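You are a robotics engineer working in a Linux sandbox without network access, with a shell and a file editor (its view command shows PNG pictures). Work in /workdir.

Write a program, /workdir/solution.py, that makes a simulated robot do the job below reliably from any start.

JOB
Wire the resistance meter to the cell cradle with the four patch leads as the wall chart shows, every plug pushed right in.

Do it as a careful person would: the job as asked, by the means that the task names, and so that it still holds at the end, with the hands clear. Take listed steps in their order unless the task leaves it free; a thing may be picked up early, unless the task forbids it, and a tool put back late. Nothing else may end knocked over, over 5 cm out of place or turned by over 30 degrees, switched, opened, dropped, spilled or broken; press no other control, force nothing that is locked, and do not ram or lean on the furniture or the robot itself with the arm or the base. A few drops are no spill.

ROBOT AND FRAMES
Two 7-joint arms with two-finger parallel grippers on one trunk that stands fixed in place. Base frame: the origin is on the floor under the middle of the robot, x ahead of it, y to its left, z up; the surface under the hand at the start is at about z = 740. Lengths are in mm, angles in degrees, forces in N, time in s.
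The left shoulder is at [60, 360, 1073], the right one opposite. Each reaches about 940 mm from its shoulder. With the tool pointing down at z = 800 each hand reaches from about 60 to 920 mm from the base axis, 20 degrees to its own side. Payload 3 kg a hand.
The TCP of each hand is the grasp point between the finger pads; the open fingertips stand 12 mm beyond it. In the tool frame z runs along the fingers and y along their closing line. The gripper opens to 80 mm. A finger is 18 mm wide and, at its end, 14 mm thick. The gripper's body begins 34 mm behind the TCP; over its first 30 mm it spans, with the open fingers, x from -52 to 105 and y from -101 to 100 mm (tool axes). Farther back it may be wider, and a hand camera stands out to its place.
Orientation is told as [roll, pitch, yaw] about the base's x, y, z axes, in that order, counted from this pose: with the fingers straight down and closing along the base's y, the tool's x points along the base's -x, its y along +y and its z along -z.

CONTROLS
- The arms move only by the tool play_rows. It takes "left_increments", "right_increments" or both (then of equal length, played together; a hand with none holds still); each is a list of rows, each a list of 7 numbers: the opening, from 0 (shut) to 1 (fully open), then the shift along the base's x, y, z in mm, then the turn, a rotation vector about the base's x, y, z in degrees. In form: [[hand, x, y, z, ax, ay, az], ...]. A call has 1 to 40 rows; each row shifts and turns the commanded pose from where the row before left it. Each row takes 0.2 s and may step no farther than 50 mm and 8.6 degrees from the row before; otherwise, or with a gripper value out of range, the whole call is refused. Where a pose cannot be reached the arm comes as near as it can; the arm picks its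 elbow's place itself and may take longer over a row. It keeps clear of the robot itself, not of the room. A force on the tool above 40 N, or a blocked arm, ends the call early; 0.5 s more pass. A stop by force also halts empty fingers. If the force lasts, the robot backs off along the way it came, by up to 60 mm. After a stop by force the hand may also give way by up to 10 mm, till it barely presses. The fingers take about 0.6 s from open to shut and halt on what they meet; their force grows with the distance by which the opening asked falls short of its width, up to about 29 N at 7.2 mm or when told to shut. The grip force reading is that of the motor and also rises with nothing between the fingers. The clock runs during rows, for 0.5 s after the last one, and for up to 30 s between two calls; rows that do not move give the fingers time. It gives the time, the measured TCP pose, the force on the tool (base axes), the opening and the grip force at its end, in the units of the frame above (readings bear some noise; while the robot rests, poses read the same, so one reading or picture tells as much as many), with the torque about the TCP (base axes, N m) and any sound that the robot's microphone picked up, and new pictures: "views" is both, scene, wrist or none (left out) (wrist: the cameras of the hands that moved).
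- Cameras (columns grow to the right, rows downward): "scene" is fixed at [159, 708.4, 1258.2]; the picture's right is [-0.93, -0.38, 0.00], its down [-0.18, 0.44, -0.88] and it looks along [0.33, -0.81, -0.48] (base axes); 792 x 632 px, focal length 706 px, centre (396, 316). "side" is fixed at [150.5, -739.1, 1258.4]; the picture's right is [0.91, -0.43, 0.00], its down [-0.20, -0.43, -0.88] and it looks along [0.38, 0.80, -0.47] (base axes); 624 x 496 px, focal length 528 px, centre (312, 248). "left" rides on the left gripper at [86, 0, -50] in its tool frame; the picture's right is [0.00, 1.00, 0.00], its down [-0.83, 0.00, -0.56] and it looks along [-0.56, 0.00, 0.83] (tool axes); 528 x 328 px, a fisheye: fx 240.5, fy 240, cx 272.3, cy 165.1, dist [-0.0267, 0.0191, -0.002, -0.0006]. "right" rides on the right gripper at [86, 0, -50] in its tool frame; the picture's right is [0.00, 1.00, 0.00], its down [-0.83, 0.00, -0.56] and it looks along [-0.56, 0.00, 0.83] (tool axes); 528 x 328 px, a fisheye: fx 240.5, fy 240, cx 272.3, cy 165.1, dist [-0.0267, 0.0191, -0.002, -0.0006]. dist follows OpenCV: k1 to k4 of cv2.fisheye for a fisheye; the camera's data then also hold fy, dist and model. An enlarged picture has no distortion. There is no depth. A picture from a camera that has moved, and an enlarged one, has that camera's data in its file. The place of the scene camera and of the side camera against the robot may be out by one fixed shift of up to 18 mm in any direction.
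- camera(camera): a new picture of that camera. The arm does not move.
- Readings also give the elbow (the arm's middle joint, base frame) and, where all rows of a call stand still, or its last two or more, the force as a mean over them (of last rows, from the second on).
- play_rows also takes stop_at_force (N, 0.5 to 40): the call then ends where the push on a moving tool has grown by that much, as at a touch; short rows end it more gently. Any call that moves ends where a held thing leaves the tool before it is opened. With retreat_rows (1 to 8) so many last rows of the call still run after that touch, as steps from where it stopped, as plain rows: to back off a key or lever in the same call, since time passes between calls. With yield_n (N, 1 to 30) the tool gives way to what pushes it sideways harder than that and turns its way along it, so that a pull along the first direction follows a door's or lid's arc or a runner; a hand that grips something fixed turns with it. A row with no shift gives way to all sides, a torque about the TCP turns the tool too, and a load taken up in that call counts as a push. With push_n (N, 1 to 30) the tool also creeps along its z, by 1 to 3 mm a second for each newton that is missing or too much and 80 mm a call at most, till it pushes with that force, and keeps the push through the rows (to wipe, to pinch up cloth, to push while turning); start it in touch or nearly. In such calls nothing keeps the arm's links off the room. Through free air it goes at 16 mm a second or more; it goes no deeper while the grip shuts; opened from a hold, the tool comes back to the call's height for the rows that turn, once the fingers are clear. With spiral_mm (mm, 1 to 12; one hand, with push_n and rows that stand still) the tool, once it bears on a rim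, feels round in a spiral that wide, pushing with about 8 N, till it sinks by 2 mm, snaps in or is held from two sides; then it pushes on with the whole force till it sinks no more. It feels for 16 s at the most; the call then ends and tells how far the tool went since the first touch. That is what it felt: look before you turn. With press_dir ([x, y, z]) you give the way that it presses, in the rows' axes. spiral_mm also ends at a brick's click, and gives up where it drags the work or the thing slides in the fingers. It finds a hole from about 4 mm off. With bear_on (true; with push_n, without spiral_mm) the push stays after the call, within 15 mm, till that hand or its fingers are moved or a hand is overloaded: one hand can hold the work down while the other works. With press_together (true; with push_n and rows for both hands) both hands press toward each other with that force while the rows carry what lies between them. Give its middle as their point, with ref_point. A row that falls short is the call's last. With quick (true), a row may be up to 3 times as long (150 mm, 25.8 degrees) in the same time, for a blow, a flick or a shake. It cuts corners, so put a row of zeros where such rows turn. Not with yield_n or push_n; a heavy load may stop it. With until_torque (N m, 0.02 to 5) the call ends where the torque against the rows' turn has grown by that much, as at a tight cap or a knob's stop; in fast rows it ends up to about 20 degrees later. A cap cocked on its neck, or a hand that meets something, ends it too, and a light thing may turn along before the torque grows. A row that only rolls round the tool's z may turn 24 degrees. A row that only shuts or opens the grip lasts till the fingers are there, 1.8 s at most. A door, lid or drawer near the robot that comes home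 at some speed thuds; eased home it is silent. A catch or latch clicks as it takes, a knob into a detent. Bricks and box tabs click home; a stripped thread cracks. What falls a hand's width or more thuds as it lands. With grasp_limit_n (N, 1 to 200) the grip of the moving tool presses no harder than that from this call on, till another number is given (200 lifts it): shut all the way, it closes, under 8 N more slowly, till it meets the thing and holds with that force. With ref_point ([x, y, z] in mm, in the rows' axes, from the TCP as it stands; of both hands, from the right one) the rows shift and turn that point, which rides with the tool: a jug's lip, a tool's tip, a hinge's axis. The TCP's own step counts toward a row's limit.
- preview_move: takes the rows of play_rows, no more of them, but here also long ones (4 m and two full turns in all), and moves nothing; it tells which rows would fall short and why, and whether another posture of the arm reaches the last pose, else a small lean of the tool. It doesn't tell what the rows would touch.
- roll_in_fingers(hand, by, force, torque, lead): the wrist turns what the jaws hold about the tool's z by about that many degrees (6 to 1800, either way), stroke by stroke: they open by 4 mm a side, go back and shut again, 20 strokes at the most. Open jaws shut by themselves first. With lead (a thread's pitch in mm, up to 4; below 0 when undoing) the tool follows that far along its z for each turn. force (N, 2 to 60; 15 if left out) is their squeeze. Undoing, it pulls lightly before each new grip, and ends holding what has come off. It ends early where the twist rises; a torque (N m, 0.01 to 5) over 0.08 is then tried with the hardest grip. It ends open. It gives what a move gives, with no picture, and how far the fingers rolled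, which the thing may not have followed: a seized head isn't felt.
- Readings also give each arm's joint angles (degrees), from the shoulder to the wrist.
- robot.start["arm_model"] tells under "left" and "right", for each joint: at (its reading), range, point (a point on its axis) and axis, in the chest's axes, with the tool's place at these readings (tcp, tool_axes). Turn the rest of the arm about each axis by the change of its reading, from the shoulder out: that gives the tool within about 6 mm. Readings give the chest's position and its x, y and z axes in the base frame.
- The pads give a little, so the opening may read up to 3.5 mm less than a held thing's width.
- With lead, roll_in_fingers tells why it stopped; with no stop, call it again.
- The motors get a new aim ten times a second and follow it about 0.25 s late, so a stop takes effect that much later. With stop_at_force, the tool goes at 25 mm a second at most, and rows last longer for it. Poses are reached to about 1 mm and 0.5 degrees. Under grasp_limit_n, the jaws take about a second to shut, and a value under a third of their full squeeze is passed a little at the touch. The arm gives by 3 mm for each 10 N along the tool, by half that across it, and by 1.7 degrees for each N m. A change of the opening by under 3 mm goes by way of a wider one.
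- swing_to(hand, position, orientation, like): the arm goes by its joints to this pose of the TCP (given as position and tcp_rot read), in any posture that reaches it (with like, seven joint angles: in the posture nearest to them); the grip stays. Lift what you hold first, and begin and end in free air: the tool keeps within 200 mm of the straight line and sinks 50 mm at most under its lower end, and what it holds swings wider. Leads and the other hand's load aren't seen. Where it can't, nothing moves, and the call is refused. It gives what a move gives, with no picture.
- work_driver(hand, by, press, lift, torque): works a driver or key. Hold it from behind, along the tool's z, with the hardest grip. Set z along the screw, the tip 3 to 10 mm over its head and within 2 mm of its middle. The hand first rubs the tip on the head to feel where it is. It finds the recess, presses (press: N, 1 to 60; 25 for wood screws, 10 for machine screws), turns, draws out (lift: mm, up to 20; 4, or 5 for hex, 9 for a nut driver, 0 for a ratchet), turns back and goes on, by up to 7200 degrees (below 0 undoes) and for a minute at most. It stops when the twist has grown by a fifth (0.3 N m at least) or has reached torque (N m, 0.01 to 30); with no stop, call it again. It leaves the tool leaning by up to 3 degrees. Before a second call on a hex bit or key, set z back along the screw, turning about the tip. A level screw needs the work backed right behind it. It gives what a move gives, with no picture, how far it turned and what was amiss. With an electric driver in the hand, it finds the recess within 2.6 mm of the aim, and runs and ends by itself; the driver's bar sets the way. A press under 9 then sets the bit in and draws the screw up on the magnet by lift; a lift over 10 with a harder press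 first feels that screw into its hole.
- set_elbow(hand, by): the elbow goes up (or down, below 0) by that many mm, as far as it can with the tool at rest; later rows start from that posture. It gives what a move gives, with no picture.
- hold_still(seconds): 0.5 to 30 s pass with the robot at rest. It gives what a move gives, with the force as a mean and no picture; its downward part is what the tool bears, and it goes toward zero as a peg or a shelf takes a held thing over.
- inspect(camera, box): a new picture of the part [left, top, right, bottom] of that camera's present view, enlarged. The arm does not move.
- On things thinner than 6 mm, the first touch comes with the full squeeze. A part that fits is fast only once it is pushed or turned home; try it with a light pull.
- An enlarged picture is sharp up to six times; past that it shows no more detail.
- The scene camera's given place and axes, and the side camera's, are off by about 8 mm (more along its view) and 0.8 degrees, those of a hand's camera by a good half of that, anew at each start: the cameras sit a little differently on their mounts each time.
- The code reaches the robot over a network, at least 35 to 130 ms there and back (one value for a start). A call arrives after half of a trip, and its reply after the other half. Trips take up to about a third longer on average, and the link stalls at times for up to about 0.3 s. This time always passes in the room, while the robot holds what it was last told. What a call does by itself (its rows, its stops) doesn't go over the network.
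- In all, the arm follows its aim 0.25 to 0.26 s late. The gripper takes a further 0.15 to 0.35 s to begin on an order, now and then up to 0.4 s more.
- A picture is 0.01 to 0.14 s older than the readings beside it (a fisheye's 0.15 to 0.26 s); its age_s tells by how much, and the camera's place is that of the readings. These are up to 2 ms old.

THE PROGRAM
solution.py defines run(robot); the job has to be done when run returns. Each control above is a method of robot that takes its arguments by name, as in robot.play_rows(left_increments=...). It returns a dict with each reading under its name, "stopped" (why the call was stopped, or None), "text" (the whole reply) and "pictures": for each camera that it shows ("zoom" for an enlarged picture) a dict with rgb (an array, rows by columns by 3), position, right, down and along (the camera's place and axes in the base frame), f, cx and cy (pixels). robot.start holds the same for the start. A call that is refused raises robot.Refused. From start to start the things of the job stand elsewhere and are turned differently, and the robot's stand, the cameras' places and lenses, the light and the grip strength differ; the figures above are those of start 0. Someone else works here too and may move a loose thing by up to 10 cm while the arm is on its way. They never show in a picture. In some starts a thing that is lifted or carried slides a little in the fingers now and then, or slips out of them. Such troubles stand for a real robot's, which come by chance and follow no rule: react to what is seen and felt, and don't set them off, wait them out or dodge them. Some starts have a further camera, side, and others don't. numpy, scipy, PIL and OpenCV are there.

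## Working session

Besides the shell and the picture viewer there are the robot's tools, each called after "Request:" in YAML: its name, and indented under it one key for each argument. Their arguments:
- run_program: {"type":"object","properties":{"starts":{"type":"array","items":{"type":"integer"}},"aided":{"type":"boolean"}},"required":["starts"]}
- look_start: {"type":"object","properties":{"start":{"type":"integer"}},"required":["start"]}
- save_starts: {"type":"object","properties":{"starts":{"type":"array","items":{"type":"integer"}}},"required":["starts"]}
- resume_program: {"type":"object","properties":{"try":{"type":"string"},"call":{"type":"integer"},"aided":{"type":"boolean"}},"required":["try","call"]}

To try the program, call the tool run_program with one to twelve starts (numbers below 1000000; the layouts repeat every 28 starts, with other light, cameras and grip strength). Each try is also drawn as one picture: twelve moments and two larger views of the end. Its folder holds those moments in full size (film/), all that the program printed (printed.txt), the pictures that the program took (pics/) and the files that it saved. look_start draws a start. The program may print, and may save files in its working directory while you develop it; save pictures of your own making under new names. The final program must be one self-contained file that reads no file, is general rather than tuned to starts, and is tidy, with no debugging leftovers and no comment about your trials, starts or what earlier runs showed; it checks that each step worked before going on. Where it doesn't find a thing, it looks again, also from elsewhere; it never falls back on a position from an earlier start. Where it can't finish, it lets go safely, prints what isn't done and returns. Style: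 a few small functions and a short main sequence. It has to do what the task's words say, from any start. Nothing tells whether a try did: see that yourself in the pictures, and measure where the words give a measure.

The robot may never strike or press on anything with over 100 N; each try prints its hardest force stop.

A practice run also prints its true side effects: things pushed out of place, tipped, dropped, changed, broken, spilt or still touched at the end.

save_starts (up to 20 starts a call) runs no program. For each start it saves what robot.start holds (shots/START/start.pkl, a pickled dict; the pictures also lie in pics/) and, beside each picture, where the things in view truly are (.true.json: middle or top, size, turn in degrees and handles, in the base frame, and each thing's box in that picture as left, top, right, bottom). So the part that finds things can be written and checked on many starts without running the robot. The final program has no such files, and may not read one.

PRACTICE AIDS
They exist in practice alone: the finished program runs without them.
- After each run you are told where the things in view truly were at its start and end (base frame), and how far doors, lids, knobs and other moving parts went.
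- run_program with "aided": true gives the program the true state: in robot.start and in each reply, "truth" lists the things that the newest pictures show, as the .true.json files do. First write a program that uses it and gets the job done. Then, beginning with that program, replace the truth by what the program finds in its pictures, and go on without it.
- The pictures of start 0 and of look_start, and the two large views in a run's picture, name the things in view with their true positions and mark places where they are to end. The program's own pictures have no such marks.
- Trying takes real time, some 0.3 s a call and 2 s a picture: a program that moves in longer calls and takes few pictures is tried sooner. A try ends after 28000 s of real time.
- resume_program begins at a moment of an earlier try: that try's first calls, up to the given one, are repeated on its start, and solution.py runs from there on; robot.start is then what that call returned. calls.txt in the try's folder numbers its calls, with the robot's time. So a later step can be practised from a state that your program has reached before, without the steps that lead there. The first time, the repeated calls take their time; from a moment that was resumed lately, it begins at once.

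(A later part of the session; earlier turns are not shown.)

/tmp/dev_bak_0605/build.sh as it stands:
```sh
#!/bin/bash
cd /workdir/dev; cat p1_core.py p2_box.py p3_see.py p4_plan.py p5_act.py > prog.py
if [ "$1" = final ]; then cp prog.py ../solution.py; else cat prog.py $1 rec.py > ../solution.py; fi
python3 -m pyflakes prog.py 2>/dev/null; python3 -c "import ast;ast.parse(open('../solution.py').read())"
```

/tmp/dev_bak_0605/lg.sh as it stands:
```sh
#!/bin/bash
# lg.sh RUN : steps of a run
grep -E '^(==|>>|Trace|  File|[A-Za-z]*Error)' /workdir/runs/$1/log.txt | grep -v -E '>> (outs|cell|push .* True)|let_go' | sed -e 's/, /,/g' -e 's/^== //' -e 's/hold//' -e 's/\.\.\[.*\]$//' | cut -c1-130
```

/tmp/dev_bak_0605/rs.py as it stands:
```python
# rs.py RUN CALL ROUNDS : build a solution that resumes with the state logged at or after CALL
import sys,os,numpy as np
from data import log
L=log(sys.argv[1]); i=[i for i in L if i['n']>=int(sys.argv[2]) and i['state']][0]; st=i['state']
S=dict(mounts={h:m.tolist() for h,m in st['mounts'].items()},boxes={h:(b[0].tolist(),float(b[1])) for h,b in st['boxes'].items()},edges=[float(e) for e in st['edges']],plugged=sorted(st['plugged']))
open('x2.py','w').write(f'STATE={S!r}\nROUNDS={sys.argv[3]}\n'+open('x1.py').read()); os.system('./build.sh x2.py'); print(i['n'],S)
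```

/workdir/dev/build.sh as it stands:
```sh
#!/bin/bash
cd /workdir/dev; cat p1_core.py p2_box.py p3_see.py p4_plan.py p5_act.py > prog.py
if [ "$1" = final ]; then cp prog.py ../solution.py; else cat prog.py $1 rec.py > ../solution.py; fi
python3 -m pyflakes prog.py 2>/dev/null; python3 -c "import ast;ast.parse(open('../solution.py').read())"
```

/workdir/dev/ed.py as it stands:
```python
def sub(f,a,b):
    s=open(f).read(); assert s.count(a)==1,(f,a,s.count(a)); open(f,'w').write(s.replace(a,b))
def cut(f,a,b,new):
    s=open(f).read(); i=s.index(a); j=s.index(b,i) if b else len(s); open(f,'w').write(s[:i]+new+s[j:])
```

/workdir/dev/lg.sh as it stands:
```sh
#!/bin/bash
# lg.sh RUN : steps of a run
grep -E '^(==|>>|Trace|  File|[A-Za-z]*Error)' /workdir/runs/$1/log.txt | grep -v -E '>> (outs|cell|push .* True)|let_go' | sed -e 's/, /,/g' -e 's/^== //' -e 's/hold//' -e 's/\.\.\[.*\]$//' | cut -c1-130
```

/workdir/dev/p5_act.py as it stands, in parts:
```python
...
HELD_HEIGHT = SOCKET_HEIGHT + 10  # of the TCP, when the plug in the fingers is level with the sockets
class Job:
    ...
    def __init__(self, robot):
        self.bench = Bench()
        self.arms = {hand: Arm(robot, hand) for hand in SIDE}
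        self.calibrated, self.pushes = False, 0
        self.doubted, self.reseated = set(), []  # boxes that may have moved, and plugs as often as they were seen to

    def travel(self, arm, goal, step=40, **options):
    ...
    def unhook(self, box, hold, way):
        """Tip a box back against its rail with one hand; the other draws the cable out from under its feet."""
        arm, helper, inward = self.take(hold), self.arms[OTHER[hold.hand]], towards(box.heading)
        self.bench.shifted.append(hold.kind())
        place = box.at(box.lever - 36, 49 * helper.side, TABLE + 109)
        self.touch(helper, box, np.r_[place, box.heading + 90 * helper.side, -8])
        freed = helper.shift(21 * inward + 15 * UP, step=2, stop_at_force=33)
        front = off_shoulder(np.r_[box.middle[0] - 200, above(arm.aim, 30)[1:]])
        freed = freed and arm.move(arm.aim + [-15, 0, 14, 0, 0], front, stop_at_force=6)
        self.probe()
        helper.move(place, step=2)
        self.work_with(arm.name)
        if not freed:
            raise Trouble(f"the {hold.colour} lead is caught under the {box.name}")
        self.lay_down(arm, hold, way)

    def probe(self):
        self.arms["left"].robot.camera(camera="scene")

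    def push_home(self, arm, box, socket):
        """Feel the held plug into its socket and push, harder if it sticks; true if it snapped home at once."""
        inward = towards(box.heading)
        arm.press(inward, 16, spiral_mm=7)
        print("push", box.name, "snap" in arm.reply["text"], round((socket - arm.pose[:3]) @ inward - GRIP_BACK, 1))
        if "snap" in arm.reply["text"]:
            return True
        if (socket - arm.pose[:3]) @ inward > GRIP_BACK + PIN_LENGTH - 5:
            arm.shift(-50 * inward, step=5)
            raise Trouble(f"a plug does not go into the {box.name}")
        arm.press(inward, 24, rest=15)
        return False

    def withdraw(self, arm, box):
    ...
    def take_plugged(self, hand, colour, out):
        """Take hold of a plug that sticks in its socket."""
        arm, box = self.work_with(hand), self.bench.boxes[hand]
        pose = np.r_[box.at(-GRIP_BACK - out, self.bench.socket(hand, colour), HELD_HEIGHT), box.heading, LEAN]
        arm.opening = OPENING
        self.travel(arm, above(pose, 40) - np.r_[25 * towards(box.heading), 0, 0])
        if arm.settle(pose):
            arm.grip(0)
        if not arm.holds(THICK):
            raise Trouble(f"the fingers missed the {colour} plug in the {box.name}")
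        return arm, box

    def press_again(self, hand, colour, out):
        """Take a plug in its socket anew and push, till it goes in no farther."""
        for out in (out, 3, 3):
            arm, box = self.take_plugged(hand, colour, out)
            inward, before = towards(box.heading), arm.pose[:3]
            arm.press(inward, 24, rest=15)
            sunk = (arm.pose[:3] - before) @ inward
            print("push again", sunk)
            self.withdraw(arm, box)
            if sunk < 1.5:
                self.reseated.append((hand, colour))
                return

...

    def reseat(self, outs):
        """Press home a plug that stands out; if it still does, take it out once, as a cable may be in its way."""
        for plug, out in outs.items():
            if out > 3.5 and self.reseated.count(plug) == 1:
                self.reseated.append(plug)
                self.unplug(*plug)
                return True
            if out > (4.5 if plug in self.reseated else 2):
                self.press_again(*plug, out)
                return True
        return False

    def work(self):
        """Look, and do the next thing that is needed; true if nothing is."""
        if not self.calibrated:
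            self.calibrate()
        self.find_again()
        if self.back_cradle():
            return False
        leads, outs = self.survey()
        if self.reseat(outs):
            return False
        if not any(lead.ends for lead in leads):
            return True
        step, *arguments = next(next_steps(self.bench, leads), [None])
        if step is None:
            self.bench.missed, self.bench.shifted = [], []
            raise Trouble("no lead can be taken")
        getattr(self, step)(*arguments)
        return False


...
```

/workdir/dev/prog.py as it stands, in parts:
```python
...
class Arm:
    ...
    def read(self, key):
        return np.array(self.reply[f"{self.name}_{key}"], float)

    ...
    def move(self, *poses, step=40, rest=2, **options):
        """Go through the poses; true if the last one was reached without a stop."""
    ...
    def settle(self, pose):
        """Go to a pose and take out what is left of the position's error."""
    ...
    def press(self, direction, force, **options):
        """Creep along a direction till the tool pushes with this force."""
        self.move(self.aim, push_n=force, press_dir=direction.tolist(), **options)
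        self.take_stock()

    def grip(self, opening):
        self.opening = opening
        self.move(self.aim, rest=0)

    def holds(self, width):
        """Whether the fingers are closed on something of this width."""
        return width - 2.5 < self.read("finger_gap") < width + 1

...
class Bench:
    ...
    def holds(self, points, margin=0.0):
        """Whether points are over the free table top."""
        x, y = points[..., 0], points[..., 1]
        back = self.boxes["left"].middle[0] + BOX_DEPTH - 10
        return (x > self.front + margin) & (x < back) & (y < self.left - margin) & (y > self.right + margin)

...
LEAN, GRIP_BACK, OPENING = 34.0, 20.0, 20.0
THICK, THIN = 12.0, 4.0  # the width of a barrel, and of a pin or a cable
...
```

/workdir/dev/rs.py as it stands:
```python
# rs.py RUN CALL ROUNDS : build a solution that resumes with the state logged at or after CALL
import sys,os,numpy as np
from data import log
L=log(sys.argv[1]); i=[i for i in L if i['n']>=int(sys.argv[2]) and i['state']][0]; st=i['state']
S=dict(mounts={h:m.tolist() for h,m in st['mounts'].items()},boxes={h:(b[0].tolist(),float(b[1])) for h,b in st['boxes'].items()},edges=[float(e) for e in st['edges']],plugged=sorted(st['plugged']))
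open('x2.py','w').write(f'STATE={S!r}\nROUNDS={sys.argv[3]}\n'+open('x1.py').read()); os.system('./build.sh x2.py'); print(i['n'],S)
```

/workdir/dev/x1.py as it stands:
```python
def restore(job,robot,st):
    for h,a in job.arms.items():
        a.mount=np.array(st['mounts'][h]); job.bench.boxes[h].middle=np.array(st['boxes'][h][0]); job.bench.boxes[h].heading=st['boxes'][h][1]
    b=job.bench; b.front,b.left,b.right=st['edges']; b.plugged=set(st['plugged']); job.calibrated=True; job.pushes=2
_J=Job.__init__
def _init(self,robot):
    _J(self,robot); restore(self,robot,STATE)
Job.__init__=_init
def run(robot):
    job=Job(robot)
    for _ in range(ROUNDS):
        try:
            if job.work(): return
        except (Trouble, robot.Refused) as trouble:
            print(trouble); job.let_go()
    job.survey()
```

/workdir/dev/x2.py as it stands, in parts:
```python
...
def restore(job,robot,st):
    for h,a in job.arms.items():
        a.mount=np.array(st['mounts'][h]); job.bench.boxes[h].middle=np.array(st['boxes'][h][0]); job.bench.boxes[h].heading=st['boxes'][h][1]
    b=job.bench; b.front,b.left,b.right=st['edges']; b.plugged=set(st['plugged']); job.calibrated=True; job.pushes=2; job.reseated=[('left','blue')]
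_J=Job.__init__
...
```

```bash
cd /workdir/dev; cat > /tmp/e.py <<'E'
from ed import *
f='p5_act.py'
sub(f,'''        self.doubted, self.reseated = set(), []  # boxes that may have moved, and plugs as often as they were seen to
''','''        self.doubted = set()  # the boxes that may have moved
        self.bottomed = set()  # the plugs that a further push took no deeper
''')
sub(f,'''push, harder if it sticks; true if it snapped home at once."""''','''push, level and harder if it sticks; true if it snapped home."""''')
sub(f,'''        arm.press(inward, 24, rest=15)
        return False
''','''        arm.move(np.r_[arm.aim[:2], HELD_HEIGHT, box.heading, LEAN], step=2, stop_at_force=25)
        arm.press(inward, 24, rest=15)
        return False
''')
sub(f,'''        if arm.settle(pose):
            arm.grip(0)
        if not arm.holds(THICK):
''','''        if arm.settle(pose):
            arm.grip(0)
        if arm.read("finger_gap") < THIN + 1:
            self.bench.plugged.remove((hand, colour))
        if not arm.holds(THICK):
''')
sub(f,"self.reseated.append((hand, colour))","self.bottomed.add((hand, colour))")
cut(f,'    def reseat(self, outs):','    def work(self):','')
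sub(f,'''        if self.reseat(outs):
            return False
''','''        for plug, out in outs.items():
            if out > (4.5 if plug in self.bottomed else 2):
                self.press_again(*plug, out)
                return False
''')
sub(f,'''        self.probe()
''','')
cut(f,'    def probe(self):','    def push_home','')
E
python3 /tmp/e.py 2>&1 || PYTHONPATH=. python3 /tmp/e.py; sed -i "s/; job.reseated=\[('left','blue')\]//" x1.py; grep -n reseat *.py | head; python3 rs.py 028_start38 85 12; grep -n "" ../runs/028_start38/calls.txt | sed -n 340,348p
```

```text
Traceback (most recent call last):
  File "/tmp/e.py", line 1, in <module>
    from ed import *
ModuleNotFoundError: No module named 'ed'
prog.py:894:        self.doubted, self.reseated = set(), []  # boxes that may have moved, and plugs as often as they were seen to
prog.py:1170:                self.reseated.append((hand, colour))
prog.py:1216:    def reseat(self, outs):
prog.py:1219:            if out > 3.5 and self.reseated.count(plug) == 1:
prog.py:1220:                self.reseated.append(plug)
prog.py:1223:            if out > (4.5 if plug in self.reseated else 2):
prog.py:1236:        if self.reseat(outs):
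x2.py:6:    b=job.bench; b.front,b.left,b.right=st['edges']; b.plugged=set(st['plugged']); job.calibrated=True; job.pushes=2; job.reseated=[('left','blue')]
85 {'mounts': {'left': [-0.15158426954182772, -5.8211221211816175, -0.3787927939360656, -0.39515093916792765, 0.4810419573374975, -0.4945780378068041], 'right': [-1.2102647153597572, -1.7416126402144463, 1.508289689551009, -0.3284477607086404, 0.32301675787444584, 0.431180977709018]}, 'boxes': {'left': ([485.7906230515136, 69.3975066598967, 785.0], 0.30653404790468375), 'right': ([483.81340477629584, -185.8338097514942, 785.0], -0.20804043345714557)}, 'edges': [251.0, 479.0, -414.6148282954782], 'plugged': [('left', 'black'), ('left', 'blue'), ('left', 'red'), ('left', 'yellow'), ('right', 'black'), ('right', 'blue'), ('right', 'red'), ('right', 'yellow')]}
340:340 895.0 s play_rows
341:341 896.3 s play_rows
342:342 897.3 s play_rows
343:343 898.5 s play_rows
344:344 900.1 s play_rows
345:345 903.1 s play_rows
346:346 908.3 s swing_to
347:347 911.8 s play_rows
348:348 911.9 s inspect
```

Request:
resume_program:
  try: "028_start38"
  call: 347
  aided: true

```text
start 38: the program ran to its end; ended at 1178 s after 101 calls; force stops 0; side effects: none; picture: runs/033_start38/film.png
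truly, at the start (base frame, mm): red patch lead middle [397.0, 25.0, 742.0]; red banana plug middle [385.0, 284.0, 746.0], turned 2.0 degrees; red banana plug middle [404.0, -234.0, 746.0], turned 2.0 degrees; yellow patch lead middle [304.0, 13.0, 742.0]; yellow banana plug middle [291.0, 271.0, 746.0], turned 2.0 degrees; yellow banana plug middle [312.0, -246.0, 746.0], turned 2.0 degrees; blue patch lead middle [444.0, -30.0, 742.0]; blue banana plug middle [449.0, 229.0, 746.0], turned -1.0 degrees; blue banana plug middle [436.0, -289.0, 746.0], turned -1.0 degrees; black patch lead middle [355.0, 31.0, 742.0]; black banana plug middle [336.0, 289.0, 746.0], turned 4.0 degrees; black banana plug middle [371.0, -228.0, 746.0], turned 4.0 degrees; cell cradle middle [534.0, -186.0, 795.0], turned -90.0 degrees; resistance meter middle [535.0, 70.0, 797.0], turned -90.0 degrees; blue relay middle [513.0, -443.0, 773.0], turned -90.0 degrees; blue relay middle [463.0, -443.0, 773.0], turned -90.0 degrees
truly, at the end (base frame, mm): red patch lead middle [377.0, -65.0, 762.0]; red banana plug middle [474.0, 124.0, 785.0], turned -90.0 degrees; red banana plug middle [474.0, -241.0, 785.0], turned -90.0 degrees; yellow patch lead middle [358.0, -64.0, 757.0]; yellow banana plug middle [474.0, 88.0, 785.0], turned -88.0 degrees; yellow banana plug middle [474.0, -205.0, 785.0], turned 92.0 degrees; blue patch lead middle [375.0, -42.0, 774.0]; blue banana plug middle [474.0, 52.0, 785.0], turned -89.0 degrees; blue banana plug middle [473.0, -169.0, 785.0], turned -90.0 degrees; black patch lead middle [412.0, -24.0, 764.0]; black banana plug middle [474.0, 16.0, 785.0], turned -89.0 degrees; black banana plug middle [474.0, -133.0, 785.0], turned -91.0 degrees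; cell cradle middle [535.0, -187.0, 795.0], turned -90.0 degrees; resistance meter middle [535.0, 70.0, 797.0], turned -90.0 degrees; red blade fuse middle [420.0, -443.0, 765.0], turned -90.0 degrees; orange blade fuse middle [383.0, -443.0, 765.0], turned -90.0 degrees
```

```bash
cd /workdir/dev; ./lg.sh 033_start38 | uniq -c
```

```text
      1 #2 press_again left blue 2.5
      1 >> the fingers missed the blue plug in the meter
      1 #13 unplug right blue
      1 #29 shift_plug (blue,right,[333,-326,755,-63,15],s=527,o20) [326,170,1275,-90,-29]
      1 #51 plug_in (blue,right,[323,-315,756,-64,34],s=0,o20)
      1 #76 plug_in (blue,left,[318,172,756,61,34],s=0,o20)
```

```bash
cd /workdir/dev; ./build.sh; tail -3 ../solution.py; grep -c STATE ../solution.py
```

```text
def _jinit(self,robot):
    _ji(self,robot); robot.job=self
Job.__init__=_jinit
0
```

Request:
run_program:
  starts: [112,114,115,117,121,122,123,124,126,128,129,130]

```text
start 112: the program ran to its end; ended at 775 s after 299 calls; force stops 0; side effects: none; picture: runs/034_start112/film.png
truly, at the start (base frame, mm): red patch lead middle [390.0, 22.0, 742.0]; red banana plug middle [343.0, 276.0, 746.0], turned 10.0 degrees; red banana plug middle [433.0, -234.0, 746.0], turned 10.0 degrees; yellow patch lead middle [340.0, -73.0, 742.0]; yellow banana plug middle [325.0, 185.0, 746.0], turned 3.0 degrees; yellow banana plug middle [351.0, -332.0, 746.0], turned 3.0 degrees; blue patch lead middle [477.0, 42.0, 744.0]; blue banana plug middle [466.0, 298.0, 746.0], turned 2.0 degrees; blue banana plug middle [470.0, -216.0, 746.0], turned -1.0 degrees; black patch lead middle [456.0, -55.0, 742.0]; black banana plug middle [458.0, 199.0, 746.0], turned -3.0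 degrees; black banana plug middle [440.0, -311.0, 746.0], turned -8.0 degrees; resistance meter middle [585.0, 70.0, 797.0], turned -90.0 degrees; cell cradle middle [585.0, -180.0, 795.0], turned -90.0 degrees; blue relay middle [563.0, -443.0, 773.0], turned -90.0 degrees; blue relay middle [513.0, -443.0, 773.0], turned -90.0 degrees
truly, at the end (base frame, mm): red patch lead middle [427.0, -53.0, 757.0]; red banana plug middle [524.0, 124.0, 785.0], turned -90.0 degrees; red banana plug middle [525.0, -234.0, 785.0], turned 89.0 degrees; yellow patch lead middle [408.0, -47.0, 758.0]; yellow banana plug middle [524.0, 88.0, 785.0], turned -89.0 degrees; yellow banana plug middle [525.0, -198.0, 785.0], turned 91.0 degrees; blue patch lead middle [417.0, -29.0, 763.0]; blue banana plug middle [524.0, 52.0, 785.0], turned 90.0 degrees; blue banana plug middle [525.0, -162.0, 785.0], turned 90.0 degrees; black patch lead middle [439.0, -31.0, 760.0]; black banana plug middle [524.0, 16.0, 785.0], turned -90.0 degrees; black banana plug middle [524.0, -126.0, 785.0], turned 91.0 degrees; cell cradle middle [586.0, -180.0, 795.0], turned -90.0 degrees; resistance meter middle [585.0, 70.0, 797.0], turned -90.0 degrees; red blade fuse middle [470.0, -443.0, 765.0], turned -90.0 degrees; orange blade fuse middle [433.0, -443.0, 765.0], turned -90.0 degrees

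start 114: the program ran to its end; ended at 785 s after 313 calls; force stops 0; side effects: none; picture: runs/034_start114/film.png
truly, at the start (base frame, mm): red patch lead middle [354.0, 74.0, 742.0]; red banana plug middle [304.0, 327.0, 746.0], turned -1.0 degrees; red banana plug middle [380.0, -178.0, 746.0], turned -14.0 degrees; yellow patch lead middle [294.0, -15.0, 742.0]; yellow banana plug middle [296.0, 243.0, 746.0], turned 0.0 degrees; yellow banana plug middle [289.0, -275.0, 746.0], turned -1.0 degrees; blue patch lead middle [431.0, -47.0, 742.0]; blue banana plug middle [443.0, 212.0, 746.0], turned -3.0 degrees; blue banana plug middle [415.0, -306.0, 746.0], turned -3.0 degrees; black patch lead middle [335.0, 63.0, 744.0]; black banana plug middle [378.0, 316.0, 746.0], turned -5.0 degrees; black banana plug middle [265.0, -186.0, 746.0], turned 163.0 degrees; resistance meter middle [535.0, 120.0, 797.0], turned -90.0 degrees; blue relay middle [513.0, -393.0, 773.0], turned -90.0 degrees; blue relay middle [463.0, -393.0, 773.0], turned -90.0 degrees; cell cradle middle [516.0, -117.0, 795.0], turned -90.0 degrees
truly, at the end (base frame, mm): red patch lead middle [377.0, 21.0, 764.0]; red banana plug middle [474.0, 174.0, 785.0], turned -88.0 degrees; red banana plug middle [474.0, -171.0, 785.0], turned -90.0 degrees; yellow patch lead middle [384.0, -5.0, 767.0]; yellow banana plug middle [474.0, 138.0, 785.0], turned -89.0 degrees; yellow banana plug middle [475.0, -135.0, 785.0], turned 91.0 degrees; blue patch lead middle [352.0, -27.0, 763.0]; blue banana plug middle [474.0, 102.0, 785.0], turned -98.0 degrees; blue banana plug middle [475.0, -99.0, 785.0], turned 90.0 degrees; black patch lead middle [408.0, -45.0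, 771.0]; black banana plug middle [474.0, 66.0, 785.0], turned -90.0 degrees; black banana plug middle [475.0, -63.0, 785.0], turned -90.0 degrees; resistance meter middle [535.0, 120.0, 797.0], turned -90.0 degrees; cell cradle middle [536.0, -117.0, 795.0], turned -90.0 degrees; red blade fuse middle [420.0, -393.0, 765.0], turned -90.0 degrees; orange blade fuse middle [383.0, -393.0, 765.0], turned -90.0 degrees

start 115: the program ran to its end; ended at 852 s after 314 calls; force stops 0; side effects: none; picture: runs/034_start115/film.png
truly, at the start (base frame, mm): red patch lead middle [418.0, -80.0, 745.0]; red banana plug middle [380.0, 173.0, 746.0], turned -4.0 degrees; red banana plug middle [463.0, -334.0, 746.0], turned -169.0 degrees; yellow patch lead middle [409.0, 15.0, 742.0]; yellow banana plug middle [426.0, 270.0, 746.0], turned 2.0 degrees; yellow banana plug middle [403.0, -241.0, 746.0], turned 7.0 degrees; blue patch lead middle [428.0, -51.0, 744.0]; blue banana plug middle [443.0, 197.0, 746.0], turned 7.0 degrees; blue banana plug middle [430.0, -298.0, 746.0], turned 14.0 degrees; black patch lead middle [347.0, -69.0, 742.0]; black banana plug middle [343.0, 190.0, 746.0], turned 0.0 degrees; black banana plug middle [346.0, -328.0, 746.0], turned 0.0 degrees; cell cradle middle [535.0, -180.0, 795.0], turned -90.0 degrees; resistance meter middle [535.0, 70.0, 797.0], turned -90.0 degrees; blue relay middle [513.0, -443.0, 773.0], turned -90.0 degrees; blue relay middle [463.0, -443.0, 773.0], turned -90.0 degrees
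truly, at the end (base frame, mm): red patch lead middle [377.0, -48.0, 760.0]; red banana plug middle [474.0, 124.0, 785.0], turned -90.0 degrees; red banana plug middle [474.0, -234.0, 785.0], turned -89.0 degrees; yellow patch lead middle [356.0, -56.0, 762.0]; yellow banana plug middle [474.0, 88.0, 785.0], turned -90.0 degrees; yellow banana plug middle [474.0, -198.0, 785.0], turned 91.0 degrees; blue patch lead middle [347.0, -74.0, 762.0]; blue banana plug middle [474.0, 52.0, 785.0], turned -90.0 degrees; blue banana plug middle [474.0, -162.0, 785.0], turned -90.0 degrees; black patch lead middle [342.0, -72.0, 760.0]; black banana plug middle [474.0, 16.0, 785.0], turned -89.0 degrees; black banana plug middle [474.0, -126.0, 785.0], turned 91.0 degrees; cell cradle middle [535.0, -180.0, 795.0], turned -90.0 degrees; resistance meter middle [535.0, 70.0, 797.0], turned -90.0 degrees; red blade fuse middle [420.0, -443.0, 765.0], turned -90.0 degrees; orange blade fuse middle [383.0, -443.0, 765.0], turned -90.0 degrees

start 117: the program ran to its end; ended at 854 s after 316 calls; force stops 0; side effects: none; picture: runs/034_start117/film.png
truly, at the start (base frame, mm): red patch lead middle [463.0, 16.0, 742.0]; red banana plug middle [470.0, 275.0, 746.0], turned -2.0 degrees; red banana plug middle [453.0, -243.0, 746.0], turned -2.0 degrees; yellow patch lead middle [341.0, 56.0, 743.0]; yellow banana plug middle [381.0, 306.0, 746.0], turned -1.0 degrees; yellow banana plug middle [283.0, -194.0, 746.0], turned -12.0 degrees; blue patch lead middle [357.0, -19.0, 742.0]; blue banana plug middle [298.0, 233.0, 746.0], turned 12.0 degrees; blue banana plug middle [412.0, -272.0, 746.0], turned 13.0 degrees; black patch lead middle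 [420.0, -88.0, 742.0]; black banana plug middle [409.0, 170.0, 746.0], turned 2.0 degrees; black banana plug middle [427.0, -347.0, 746.0], turned 2.0 degrees; resistance meter middle [535.0, 70.0, 797.0], turned -90.0 degrees; cell cradle middle [535.0, -180.0, 795.0], turned -90.0 degrees; blue relay middle [463.0, -443.0, 773.0], turned -90.0 degrees; blue relay middle [513.0, -443.0, 773.0], turned -90.0 degrees
truly, at the end (base frame, mm): red patch lead middle [374.0, -59.0, 765.0]; red banana plug middle [474.0, 124.0, 785.0], turned -90.0 degrees; red banana plug middle [475.0, -234.0, 785.0], turned -89.0 degrees; yellow patch lead middle [359.0, -67.0, 758.0]; yellow banana plug middle [474.0, 88.0, 785.0], turned -89.0 degrees; yellow banana plug middle [474.0, -198.0, 785.0], turned -92.0 degrees; blue patch lead middle [354.0, -80.0, 755.0]; blue banana plug middle [474.0, 52.0, 785.0], turned -90.0 degrees; blue banana plug middle [474.0, -162.0, 785.0], turned -93.0 degrees; black patch lead middle [361.0, -98.0, 763.0]; black banana plug middle [474.0, 16.0, 785.0], turned 89.0 degrees; black banana plug middle [474.0, -126.0, 785.0], turned 90.0 degrees; cell cradle middle [536.0, -180.0, 795.0], turned -90.0 degrees; resistance meter middle [535.0, 70.0, 797.0], turned -90.0 degrees; red blade fuse middle [420.0, -443.0, 765.0], turned -90.0 degrees; blue relay middle [463.0, -443.0, 773.0], turned -90.0 degrees

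start 121: the program ran to its end; ended at 767 s after 307 calls; force stops 0; side effects: none; picture: runs/034_start121/film.png
truly, at the start (base frame, mm): red patch lead middle [499.0, 51.0, 743.0]; red banana plug middle [502.0, 306.0, 746.0], turned -1.0 degrees; red banana plug middle [489.0, -206.0, 746.0], turned 1.0 degrees; yellow patch lead middle [411.0, 63.0, 742.0]; yellow banana plug middle [398.0, 321.0, 746.0], turned 3.0 degrees; yellow banana plug middle [421.0, -196.0, 746.0], turned 3.0 degrees; blue patch lead middle [558.0, 112.0, 742.0]; blue banana plug middle [555.0, 371.0, 746.0], turned 0.0 degrees; blue banana plug middle [557.0, -147.0, 746.0], turned 0.0 degrees; black patch lead middle [499.0, 29.0, 742.0]; black banana plug middle [439.0, 281.0, 746.0], turned 12.0 degrees; black banana plug middle [554.0, -225.0, 746.0], turned 12.0 degrees; cell cradle middle [635.0, -80.0, 795.0], turned -90.0 degrees; resistance meter middle [635.0, 170.0, 797.0], turned -90.0 degrees; blue relay middle [613.0, -343.0, 773.0], turned -90.0 degrees; blue relay middle [563.0, -343.0, 773.0], turned -90.0 degrees
truly, at the end (base frame, mm): red patch lead middle [477.0, 40.0, 759.0]; red banana plug middle [574.0, 224.0, 785.0], turned -89.0 degrees; red banana plug middle [574.0, -134.0, 785.0], turned 91.0 degrees; yellow patch lead middle [456.0, 39.0, 759.0]; yellow banana plug middle [574.0, 188.0, 785.0], turned -89.0 degrees; yellow banana plug middle [574.0, -98.0, 785.0], turned 91.0 degrees; blue patch lead middle [518.0, 66.0, 773.0]; blue banana plug middle [574.0, 152.0, 785.0], turned -90.0 degrees; blue banana plug middle [574.0, -62.0, 785.0], turned 90.0 degrees; black patch lead middle [447.0, 19.0, 759.0];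 black banana plug middle [574.0, 116.0, 785.0], turned -90.0 degrees; black banana plug middle [574.0, -26.0, 785.0], turned -90.0 degrees; resistance meter middle [635.0, 170.0, 797.0], turned -90.0 degrees; red blade fuse middle [520.0, -343.0, 765.0], turned -90.0 degrees; orange blade fuse middle [483.0, -343.0, 765.0], turned -90.0 degrees; blue relay middle [563.0, -343.0, 773.0], turned -90.0 degrees

start 122: the program ran to its end; ended at 811 s after 306 calls; force stops 0; side effects: none; picture: runs/034_start122/film.png
truly, at the start (base frame, mm): red patch lead middle [397.0, 25.0, 742.0]; red banana plug middle [385.0, 284.0, 746.0], turned 2.0 degrees; red banana plug middle [404.0, -234.0, 746.0], turned 2.0 degrees; yellow patch lead middle [304.0, 13.0, 742.0]; yellow banana plug middle [291.0, 271.0, 746.0], turned 2.0 degrees; yellow banana plug middle [312.0, -246.0, 746.0], turned 2.0 degrees; blue patch lead middle [444.0, -30.0, 742.0]; blue banana plug middle [449.0, 229.0, 746.0], turned -1.0 degrees; blue banana plug middle [436.0, -289.0, 746.0], turned -1.0 degrees; black patch lead middle [355.0, 31.0, 742.0]; black banana plug middle [336.0, 289.0, 746.0], turned 4.0 degrees; black banana plug middle [371.0, -228.0, 746.0], turned 4.0 degrees; cell cradle middle [534.0, -186.0, 795.0], turned -90.0 degrees; blue relay middle [513.0, -443.0, 773.0], turned -90.0 degrees; blue relay middle [463.0, -443.0, 773.0], turned -90.0 degrees; blue relay middle [513.0, -507.0, 773.0], turned -90.0 degrees
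truly, at the end (base frame, mm): red patch lead middle [376.0, -64.0, 761.0]; red banana plug middle [474.0, 124.0, 785.0], turned -90.0 degrees; red banana plug middle [474.0, -239.0, 785.0], turned -91.0 degrees; yellow patch lead middle [359.0, -68.0, 757.0]; yellow banana plug middle [474.0, 88.0, 785.0], turned -88.0 degrees; yellow banana plug middle [474.0, -203.0, 785.0], turned 91.0 degrees; blue patch lead middle [359.0, -55.0, 758.0]; blue banana plug middle [474.0, 52.0, 785.0], turned -90.0 degrees; blue banana plug middle [474.0, -168.0, 785.0], turned -109.0 degrees; black patch lead middle [380.0, -35.0, 764.0]; black banana plug middle [474.0, 16.0, 785.0], turned -89.0 degrees; black banana plug middle [474.0, -131.0, 785.0], turned -91.0 degrees; cell cradle middle [535.0, -186.0, 795.0], turned -90.0 degrees; resistance meter middle [535.0, 70.0, 797.0], turned -90.0 degrees; red blade fuse middle [420.0, -443.0, 765.0], turned -90.0 degrees; orange blade fuse middle [383.0, -443.0, 765.0], turned -90.0 degrees

start 123: the program ran to its end; ended at 795 s after 313 calls; force stops 0; side effects: none; picture: runs/034_start123/film.png
truly, at the start (base frame, mm): red patch lead middle [358.0, 15.0, 742.0]; red banana plug middle [342.0, 274.0, 746.0], turned 3.0 degrees; red banana plug middle [371.0, -244.0, 746.0], turned 3.0 degrees; yellow patch lead middle [282.0, -77.0, 742.0]; yellow banana plug middle [275.0, 182.0, 746.0], turned 1.0 degrees; yellow banana plug middle [285.0, -336.0, 746.0], turned 1.0 degrees; blue patch lead middle [452.0, 36.0, 742.0]; blue banana plug middle [486.0, 293.0, 746.0], turned -8.0 degrees; blue banana plug middle [414.0, -220.0, 746.0], turned -8.0 degrees; black patch lead middle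 [472.0, -37.0, 742.0]; black banana plug middle [492.0, 220.0, 747.0], turned 11.0 degrees; black banana plug middle [448.0, -296.0, 746.0], turned -5.0 degrees; resistance meter middle [535.0, 70.0, 798.0], turned -90.0 degrees; cell cradle middle [514.0, -152.0, 795.0], turned -90.0 degrees; blue relay middle [513.0, -443.0, 773.0], turned -90.0 degrees; blue relay middle [463.0, -443.0, 773.0], turned -90.0 degrees
truly, at the end (base frame, mm): red patch lead middle [370.0, -44.0, 760.0]; red banana plug middle [471.0, 122.0, 785.0], turned -88.0 degrees; red banana plug middle [474.0, -206.0, 785.0], turned 91.0 degrees; yellow patch lead middle [350.0, -41.0, 758.0]; yellow banana plug middle [472.0, 86.0, 785.0], turned -88.0 degrees; yellow banana plug middle [474.0, -170.0, 785.0], turned 91.0 degrees; blue patch lead middle [347.0, -73.0, 766.0]; blue banana plug middle [473.0, 50.0, 785.0], turned -90.0 degrees; blue banana plug middle [474.0, -134.0, 785.0], turned -90.0 degrees; black patch lead middle [404.0, -33.0, 759.0]; black banana plug middle [474.0, 14.0, 785.0], turned 91.0 degrees; black banana plug middle [474.0, -98.0, 785.0], turned -90.0 degrees; cell cradle middle [535.0, -152.0, 795.0], turned -90.0 degrees; resistance meter middle [533.0, 69.0, 797.0], turned -89.0 degrees; red blade fuse middle [420.0, -443.0, 765.0], turned -90.0 degrees; orange blade fuse middle [383.0, -443.0, 765.0], turned -90.0 degrees

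start 124: the program ran to its end; ended at 989 s after 395 calls; force stops 0; side effects: none; picture: runs/034_start124/film.png
truly, at the start (base frame, mm): red patch lead middle [357.0, 136.0, 742.0]; red banana plug middle [324.0, 393.0, 746.0], turned 7.0 degrees; red banana plug middle [387.0, -121.0, 746.0], turned 7.0 degrees; yellow patch lead middle [283.0, 24.0, 742.0]; yellow banana plug middle [277.0, 282.0, 746.0], turned 1.0 degrees; yellow banana plug middle [286.0, -236.0, 746.0], turned 1.0 degrees; blue patch lead middle [463.0, 24.0, 742.0]; blue banana plug middle [451.0, 282.0, 746.0], turned 2.0 degrees; blue banana plug middle [472.0, -235.0, 746.0], turned 3.0 degrees; black patch lead middle [416.0, 64.0, 742.0]; black banana plug middle [420.0, 323.0, 746.0], turned -1.0 degrees; black banana plug middle [409.0, -195.0, 746.0], turned -1.0 degrees; resistance meter middle [535.0, 170.0, 797.0], turned -90.0 degrees; cell cradle middle [499.0, -57.0, 795.0], turned -95.0 degrees; blue relay middle [513.0, -343.0, 773.0], turned -90.0 degrees; blue relay middle [463.0, -343.0, 773.0], turned -90.0 degrees
truly, at the end (base frame, mm): red patch lead middle [386.0, 71.0, 762.0]; red banana plug middle [474.0, 224.0, 785.0], turned -89.0 degrees; red banana plug middle [474.0, -112.0, 785.0], turned -90.0 degrees; yellow patch lead middle [353.0, 56.0, 759.0]; yellow banana plug middle [474.0, 188.0, 785.0], turned -89.0 degrees; yellow banana plug middle [474.0, -76.0, 785.0], turned 91.0 degrees; blue patch lead middle [350.0, 56.0, 757.0]; blue banana plug middle [474.0, 152.0, 785.0], turned -90.0 degrees; blue banana plug middle [475.0, -40.0, 785.0], turned -90.0 degrees; black patch lead middle [410.0, 60.0, 758.0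]; black banana plug middle [474.0, 116.0, 785.0], turned -90.0 degrees; black banana plug middle [474.0, -4.0, 785.0], turned -89.0 degrees; resistance meter middle [535.0, 170.0, 797.0], turned -90.0 degrees; red blade fuse middle [420.0, -343.0, 765.0], turned -90.0 degrees; orange blade fuse middle [383.0, -343.0, 765.0], turned -90.0 degrees; blue relay middle [463.0, -343.0, 773.0], turned -90.0 degrees

start 126: the program ran to its end; ended at 702 s after 294 calls; force stops 1, the hardest at 40 N; side effects: none; picture: runs/034_start126/film.png
truly, at the start (base frame, mm): red patch lead middle [402.0, 22.0, 742.0]; red banana plug middle [416.0, 281.0, 746.0], turned -4.0 degrees; red banana plug middle [384.0, -236.0, 746.0], turned -4.0 degrees; yellow patch lead middle [313.0, 49.0, 742.0]; yellow banana plug middle [333.0, 307.0, 746.0], turned -5.0 degrees; yellow banana plug middle [288.0, -209.0, 746.0], turned -5.0 degrees; blue patch lead middle [416.0, -63.0, 742.0]; blue banana plug middle [431.0, 196.0, 746.0], turned -4.0 degrees; blue banana plug middle [397.0, -321.0, 746.0], turned -4.0 degrees; black patch lead middle [329.0, -45.0, 742.0]; black banana plug middle [364.0, 211.0, 746.0], turned -8.0 degrees; black banana plug middle [291.0, -302.0, 746.0], turned -8.0 degrees; blue relay middle [513.0, -443.0, 773.0], turned -90.0 degrees; blue relay middle [463.0, -443.0, 773.0], turned -90.0 degrees; cell cradle middle [508.0, -175.0, 795.0], turned -89.0 degrees; blue relay middle [513.0, -507.0, 773.0], turned -90.0 degrees
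truly, at the end (base frame, mm): red patch lead middle [380.0, -51.0, 760.0]; red banana plug middle [474.0, 124.0, 785.0], turned -90.0 degrees; red banana plug middle [475.0, -228.0, 785.0], turned -90.0 degrees; yellow patch lead middle [354.0, -59.0, 760.0]; yellow banana plug middle [473.0, 88.0, 785.0], turned -89.0 degrees; yellow banana plug middle [475.0, -192.0, 785.0], turned -92.0 degrees; blue patch lead middle [375.0, -68.0, 758.0]; blue banana plug middle [474.0, 52.0, 785.0], turned -90.0 degrees; blue banana plug middle [475.0, -156.0, 785.0], turned 90.0 degrees; black patch lead middle [353.0, -60.0, 761.0]; black banana plug middle [474.0, 16.0, 785.0], turned -90.0 degrees; black banana plug middle [475.0, -120.0, 785.0], turned 100.0 degrees; cell cradle middle [536.0, -174.0, 795.0], turned -90.0 degrees; orange blade fuse middle [383.0, -443.0, 765.0], turned -90.0 degrees; red blade fuse middle [420.0, -443.0, 765.0], turned -90.0 degrees; blue relay middle [463.0, -443.0, 773.0], turned -90.0 degrees

start 128: the program ran to its end; ended at 815 s after 310 calls; force stops 0; side effects: none; picture: runs/034_start128/film.png
truly, at the start (base frame, mm): red patch lead middle [400.0, 10.0, 742.0]; red banana plug middle [402.0, 268.0, 746.0], turned -1.0 degrees; red banana plug middle [394.0, -249.0, 746.0], turned -1.0 degrees; yellow patch lead middle [292.0, -66.0, 742.0]; yellow banana plug middle [285.0, 193.0, 746.0], turned 1.0 degrees; yellow banana plug middle [296.0, -325.0, 746.0], turned 1.0 degrees; blue patch lead middle [460.0, -94.0, 742.0]; blue banana plug middle [430.0, 163.0, 746.0], turned 6.0 degrees; blue banana plug middle [486.0, -352.0, 746.0], turned 6.0 degrees; black patch lead middle [337.0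, -15.0, 742.0]; black banana plug middle [330.0, 244.0, 746.0], turned 1.0 degrees; black banana plug middle [340.0, -274.0, 746.0], turned 1.0 degrees; resistance meter middle [535.0, 70.0, 797.0], turned -90.0 degrees; cell cradle middle [509.0, -147.0, 795.0], turned -92.0 degrees; blue relay middle [463.0, -443.0, 773.0], turned -90.0 degrees; blue relay middle [513.0, -443.0, 773.0], turned -90.0 degrees
truly, at the end (base frame, mm): red patch lead middle [364.0, -39.0, 762.0]; red banana plug middle [474.0, 124.0, 785.0], turned -89.0 degrees; red banana plug middle [474.0, -202.0, 785.0], turned -91.0 degrees; yellow patch lead middle [351.0, -45.0, 758.0]; yellow banana plug middle [474.0, 88.0, 785.0], turned -89.0 degrees; yellow banana plug middle [474.0, -166.0, 785.0], turned 91.0 degrees; blue patch lead middle [345.0, -38.0, 763.0]; blue banana plug middle [474.0, 52.0, 785.0], turned -90.0 degrees; blue banana plug middle [474.0, -130.0, 785.0], turned -90.0 degrees; black patch lead middle [383.0, -65.0, 759.0]; black banana plug middle [474.0, 16.0, 785.0], turned -90.0 degrees; black banana plug middle [474.0, -94.0, 785.0], turned 91.0 degrees; cell cradle middle [535.0, -148.0, 795.0], turned -90.0 degrees; resistance meter middle [535.0, 70.0, 797.0], turned -90.0 degrees; red blade fuse middle [420.0, -443.0, 765.0], turned -90.0 degrees; orange blade fuse middle [383.0, -443.0, 765.0], turned -90.0 degrees

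start 129: the program ran to its end; ended at 1516 s after 773 calls; force stops 0; side effects: none; picture: runs/034_start129/film.png
truly, at the start (base frame, mm): red patch lead middle [421.0, 86.0, 742.0]; red banana plug middle [442.0, 344.0, 746.0], turned -5.0 degrees; red banana plug middle [396.0, -172.0, 746.0], turned -5.0 degrees; yellow patch lead middle [355.0, 120.0, 742.0]; yellow banana plug middle [397.0, 373.0, 746.0], turned -9.0 degrees; yellow banana plug middle [320.0, -133.0, 746.0], turned -1.0 degrees; blue patch lead middle [468.0, -62.0, 743.0]; blue banana plug middle [400.0, 183.0, 746.0], turned 27.0 degrees; blue banana plug middle [499.0, -318.0, 746.0], turned 6.0 degrees; black patch lead middle [309.0, -1.0, 744.0]; black banana plug middle [338.0, 249.0, 746.0], turned -1.0 degrees; black banana plug middle [306.0, -248.0, 746.0], turned 17.0 degrees; blue relay middle [513.0, -393.0, 773.0], turned -90.0 degrees; cell cradle middle [493.0, -127.0, 795.0], turned -90.0 degrees; blue relay middle [463.0, -393.0, 773.0], turned -90.0 degrees; blue relay middle [513.0, -457.0, 773.0], turned -90.0 degrees
truly, at the end (base frame, mm): red patch lead middle [383.0, 1.0, 757.0]; red banana plug middle [474.0, 174.0, 785.0], turned -89.0 degrees; red banana plug middle [475.0, -181.0, 785.0], turned -91.0 degrees; yellow patch lead middle [371.0, -22.0, 760.0]; yellow banana plug middle [474.0, 138.0, 785.0], turned -89.0 degrees; yellow banana plug middle [475.0, -145.0, 785.0], turned 91.0 degrees; blue patch lead middle [397.0, -29.0, 757.0]; blue banana plug middle [474.0, 102.0, 785.0], turned 90.0 degrees; blue banana plug middle [474.0, -109.0, 785.0], turned 90.0 degrees; black patch lead middle [340.0, -14.0, 761.0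]; black banana plug middle [474.0, 66.0, 785.0], turned -89.0 degrees; black banana plug middle [474.0, -73.0, 785.0], turned 91.0 degrees; resistance meter middle [535.0, 120.0, 797.0], turned -90.0 degrees; cell cradle middle [536.0, -127.0, 795.0], turned -90.0 degrees; red blade fuse middle [420.0, -393.0, 765.0], turned -90.0 degrees; blue relay middle [463.0, -393.0, 773.0], turned -90.0 degrees

start 130: the program ran to its end; ended at 1045 s after 426 calls; force stops 0; side effects: none; picture: runs/034_start130/film.png
truly, at the start (base frame, mm): red patch lead middle [337.0, 54.0, 742.0]; red banana plug middle [336.0, 308.0, 746.0], turned -2.0 degrees; red banana plug middle [374.0, -191.0, 746.0], turned -8.0 degrees; yellow patch lead middle [285.0, 2.0, 742.0]; yellow banana plug middle [278.0, 261.0, 746.0], turned 1.0 degrees; yellow banana plug middle [290.0, -257.0, 746.0], turned 1.0 degrees; blue patch lead middle [486.0, -90.0, 742.0]; blue banana plug middle [425.0, 161.0, 746.0], turned 13.0 degrees; blue banana plug middle [542.0, -343.0, 746.0], turned 19.0 degrees; black patch lead middle [377.0, 44.0, 743.0]; black banana plug middle [415.0, 299.0, 746.0], turned -9.0 degrees; black banana plug middle [334.0, -211.0, 746.0], turned -5.0 degrees; cell cradle middle [535.0, -180.0, 795.0], turned -90.0 degrees; blue relay middle [463.0, -443.0, 773.0], turned -90.0 degrees; blue relay middle [513.0, -443.0, 773.0], turned -90.0 degrees; red blade fuse middle [420.0, -443.0, 765.0], turned -90.0 degrees
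truly, at the end (base frame, mm): red patch lead middle [373.0, -65.0, 770.0]; red banana plug middle [474.0, 124.0, 785.0], turned -90.0 degrees; red banana plug middle [475.0, -233.0, 785.0], turned -90.0 degrees; yellow patch lead middle [356.0, -62.0, 759.0]; yellow banana plug middle [474.0, 88.0, 785.0], turned -89.0 degrees; yellow banana plug middle [474.0, -197.0, 785.0], turned 91.0 degrees; blue patch lead middle [348.0, -35.0, 765.0]; blue banana plug middle [474.0, 52.0, 785.0], turned -90.0 degrees; blue banana plug middle [475.0, -161.0, 785.0], turned -90.0 degrees; black patch lead middle [384.0, -16.0, 758.0]; black banana plug middle [474.0, 16.0, 785.0], turned -91.0 degrees; black banana plug middle [475.0, -125.0, 785.0], turned -89.0 degrees; cell cradle middle [536.0, -179.0, 795.0], turned -90.0 degrees; resistance meter middle [535.0, 70.0, 797.0], turned -90.0 degrees; red blade fuse middle [420.0, -443.0, 765.0], turned -90.0 degrees; orange blade fuse middle [383.0, -443.0, 765.0], turned -90.0 degrees
```

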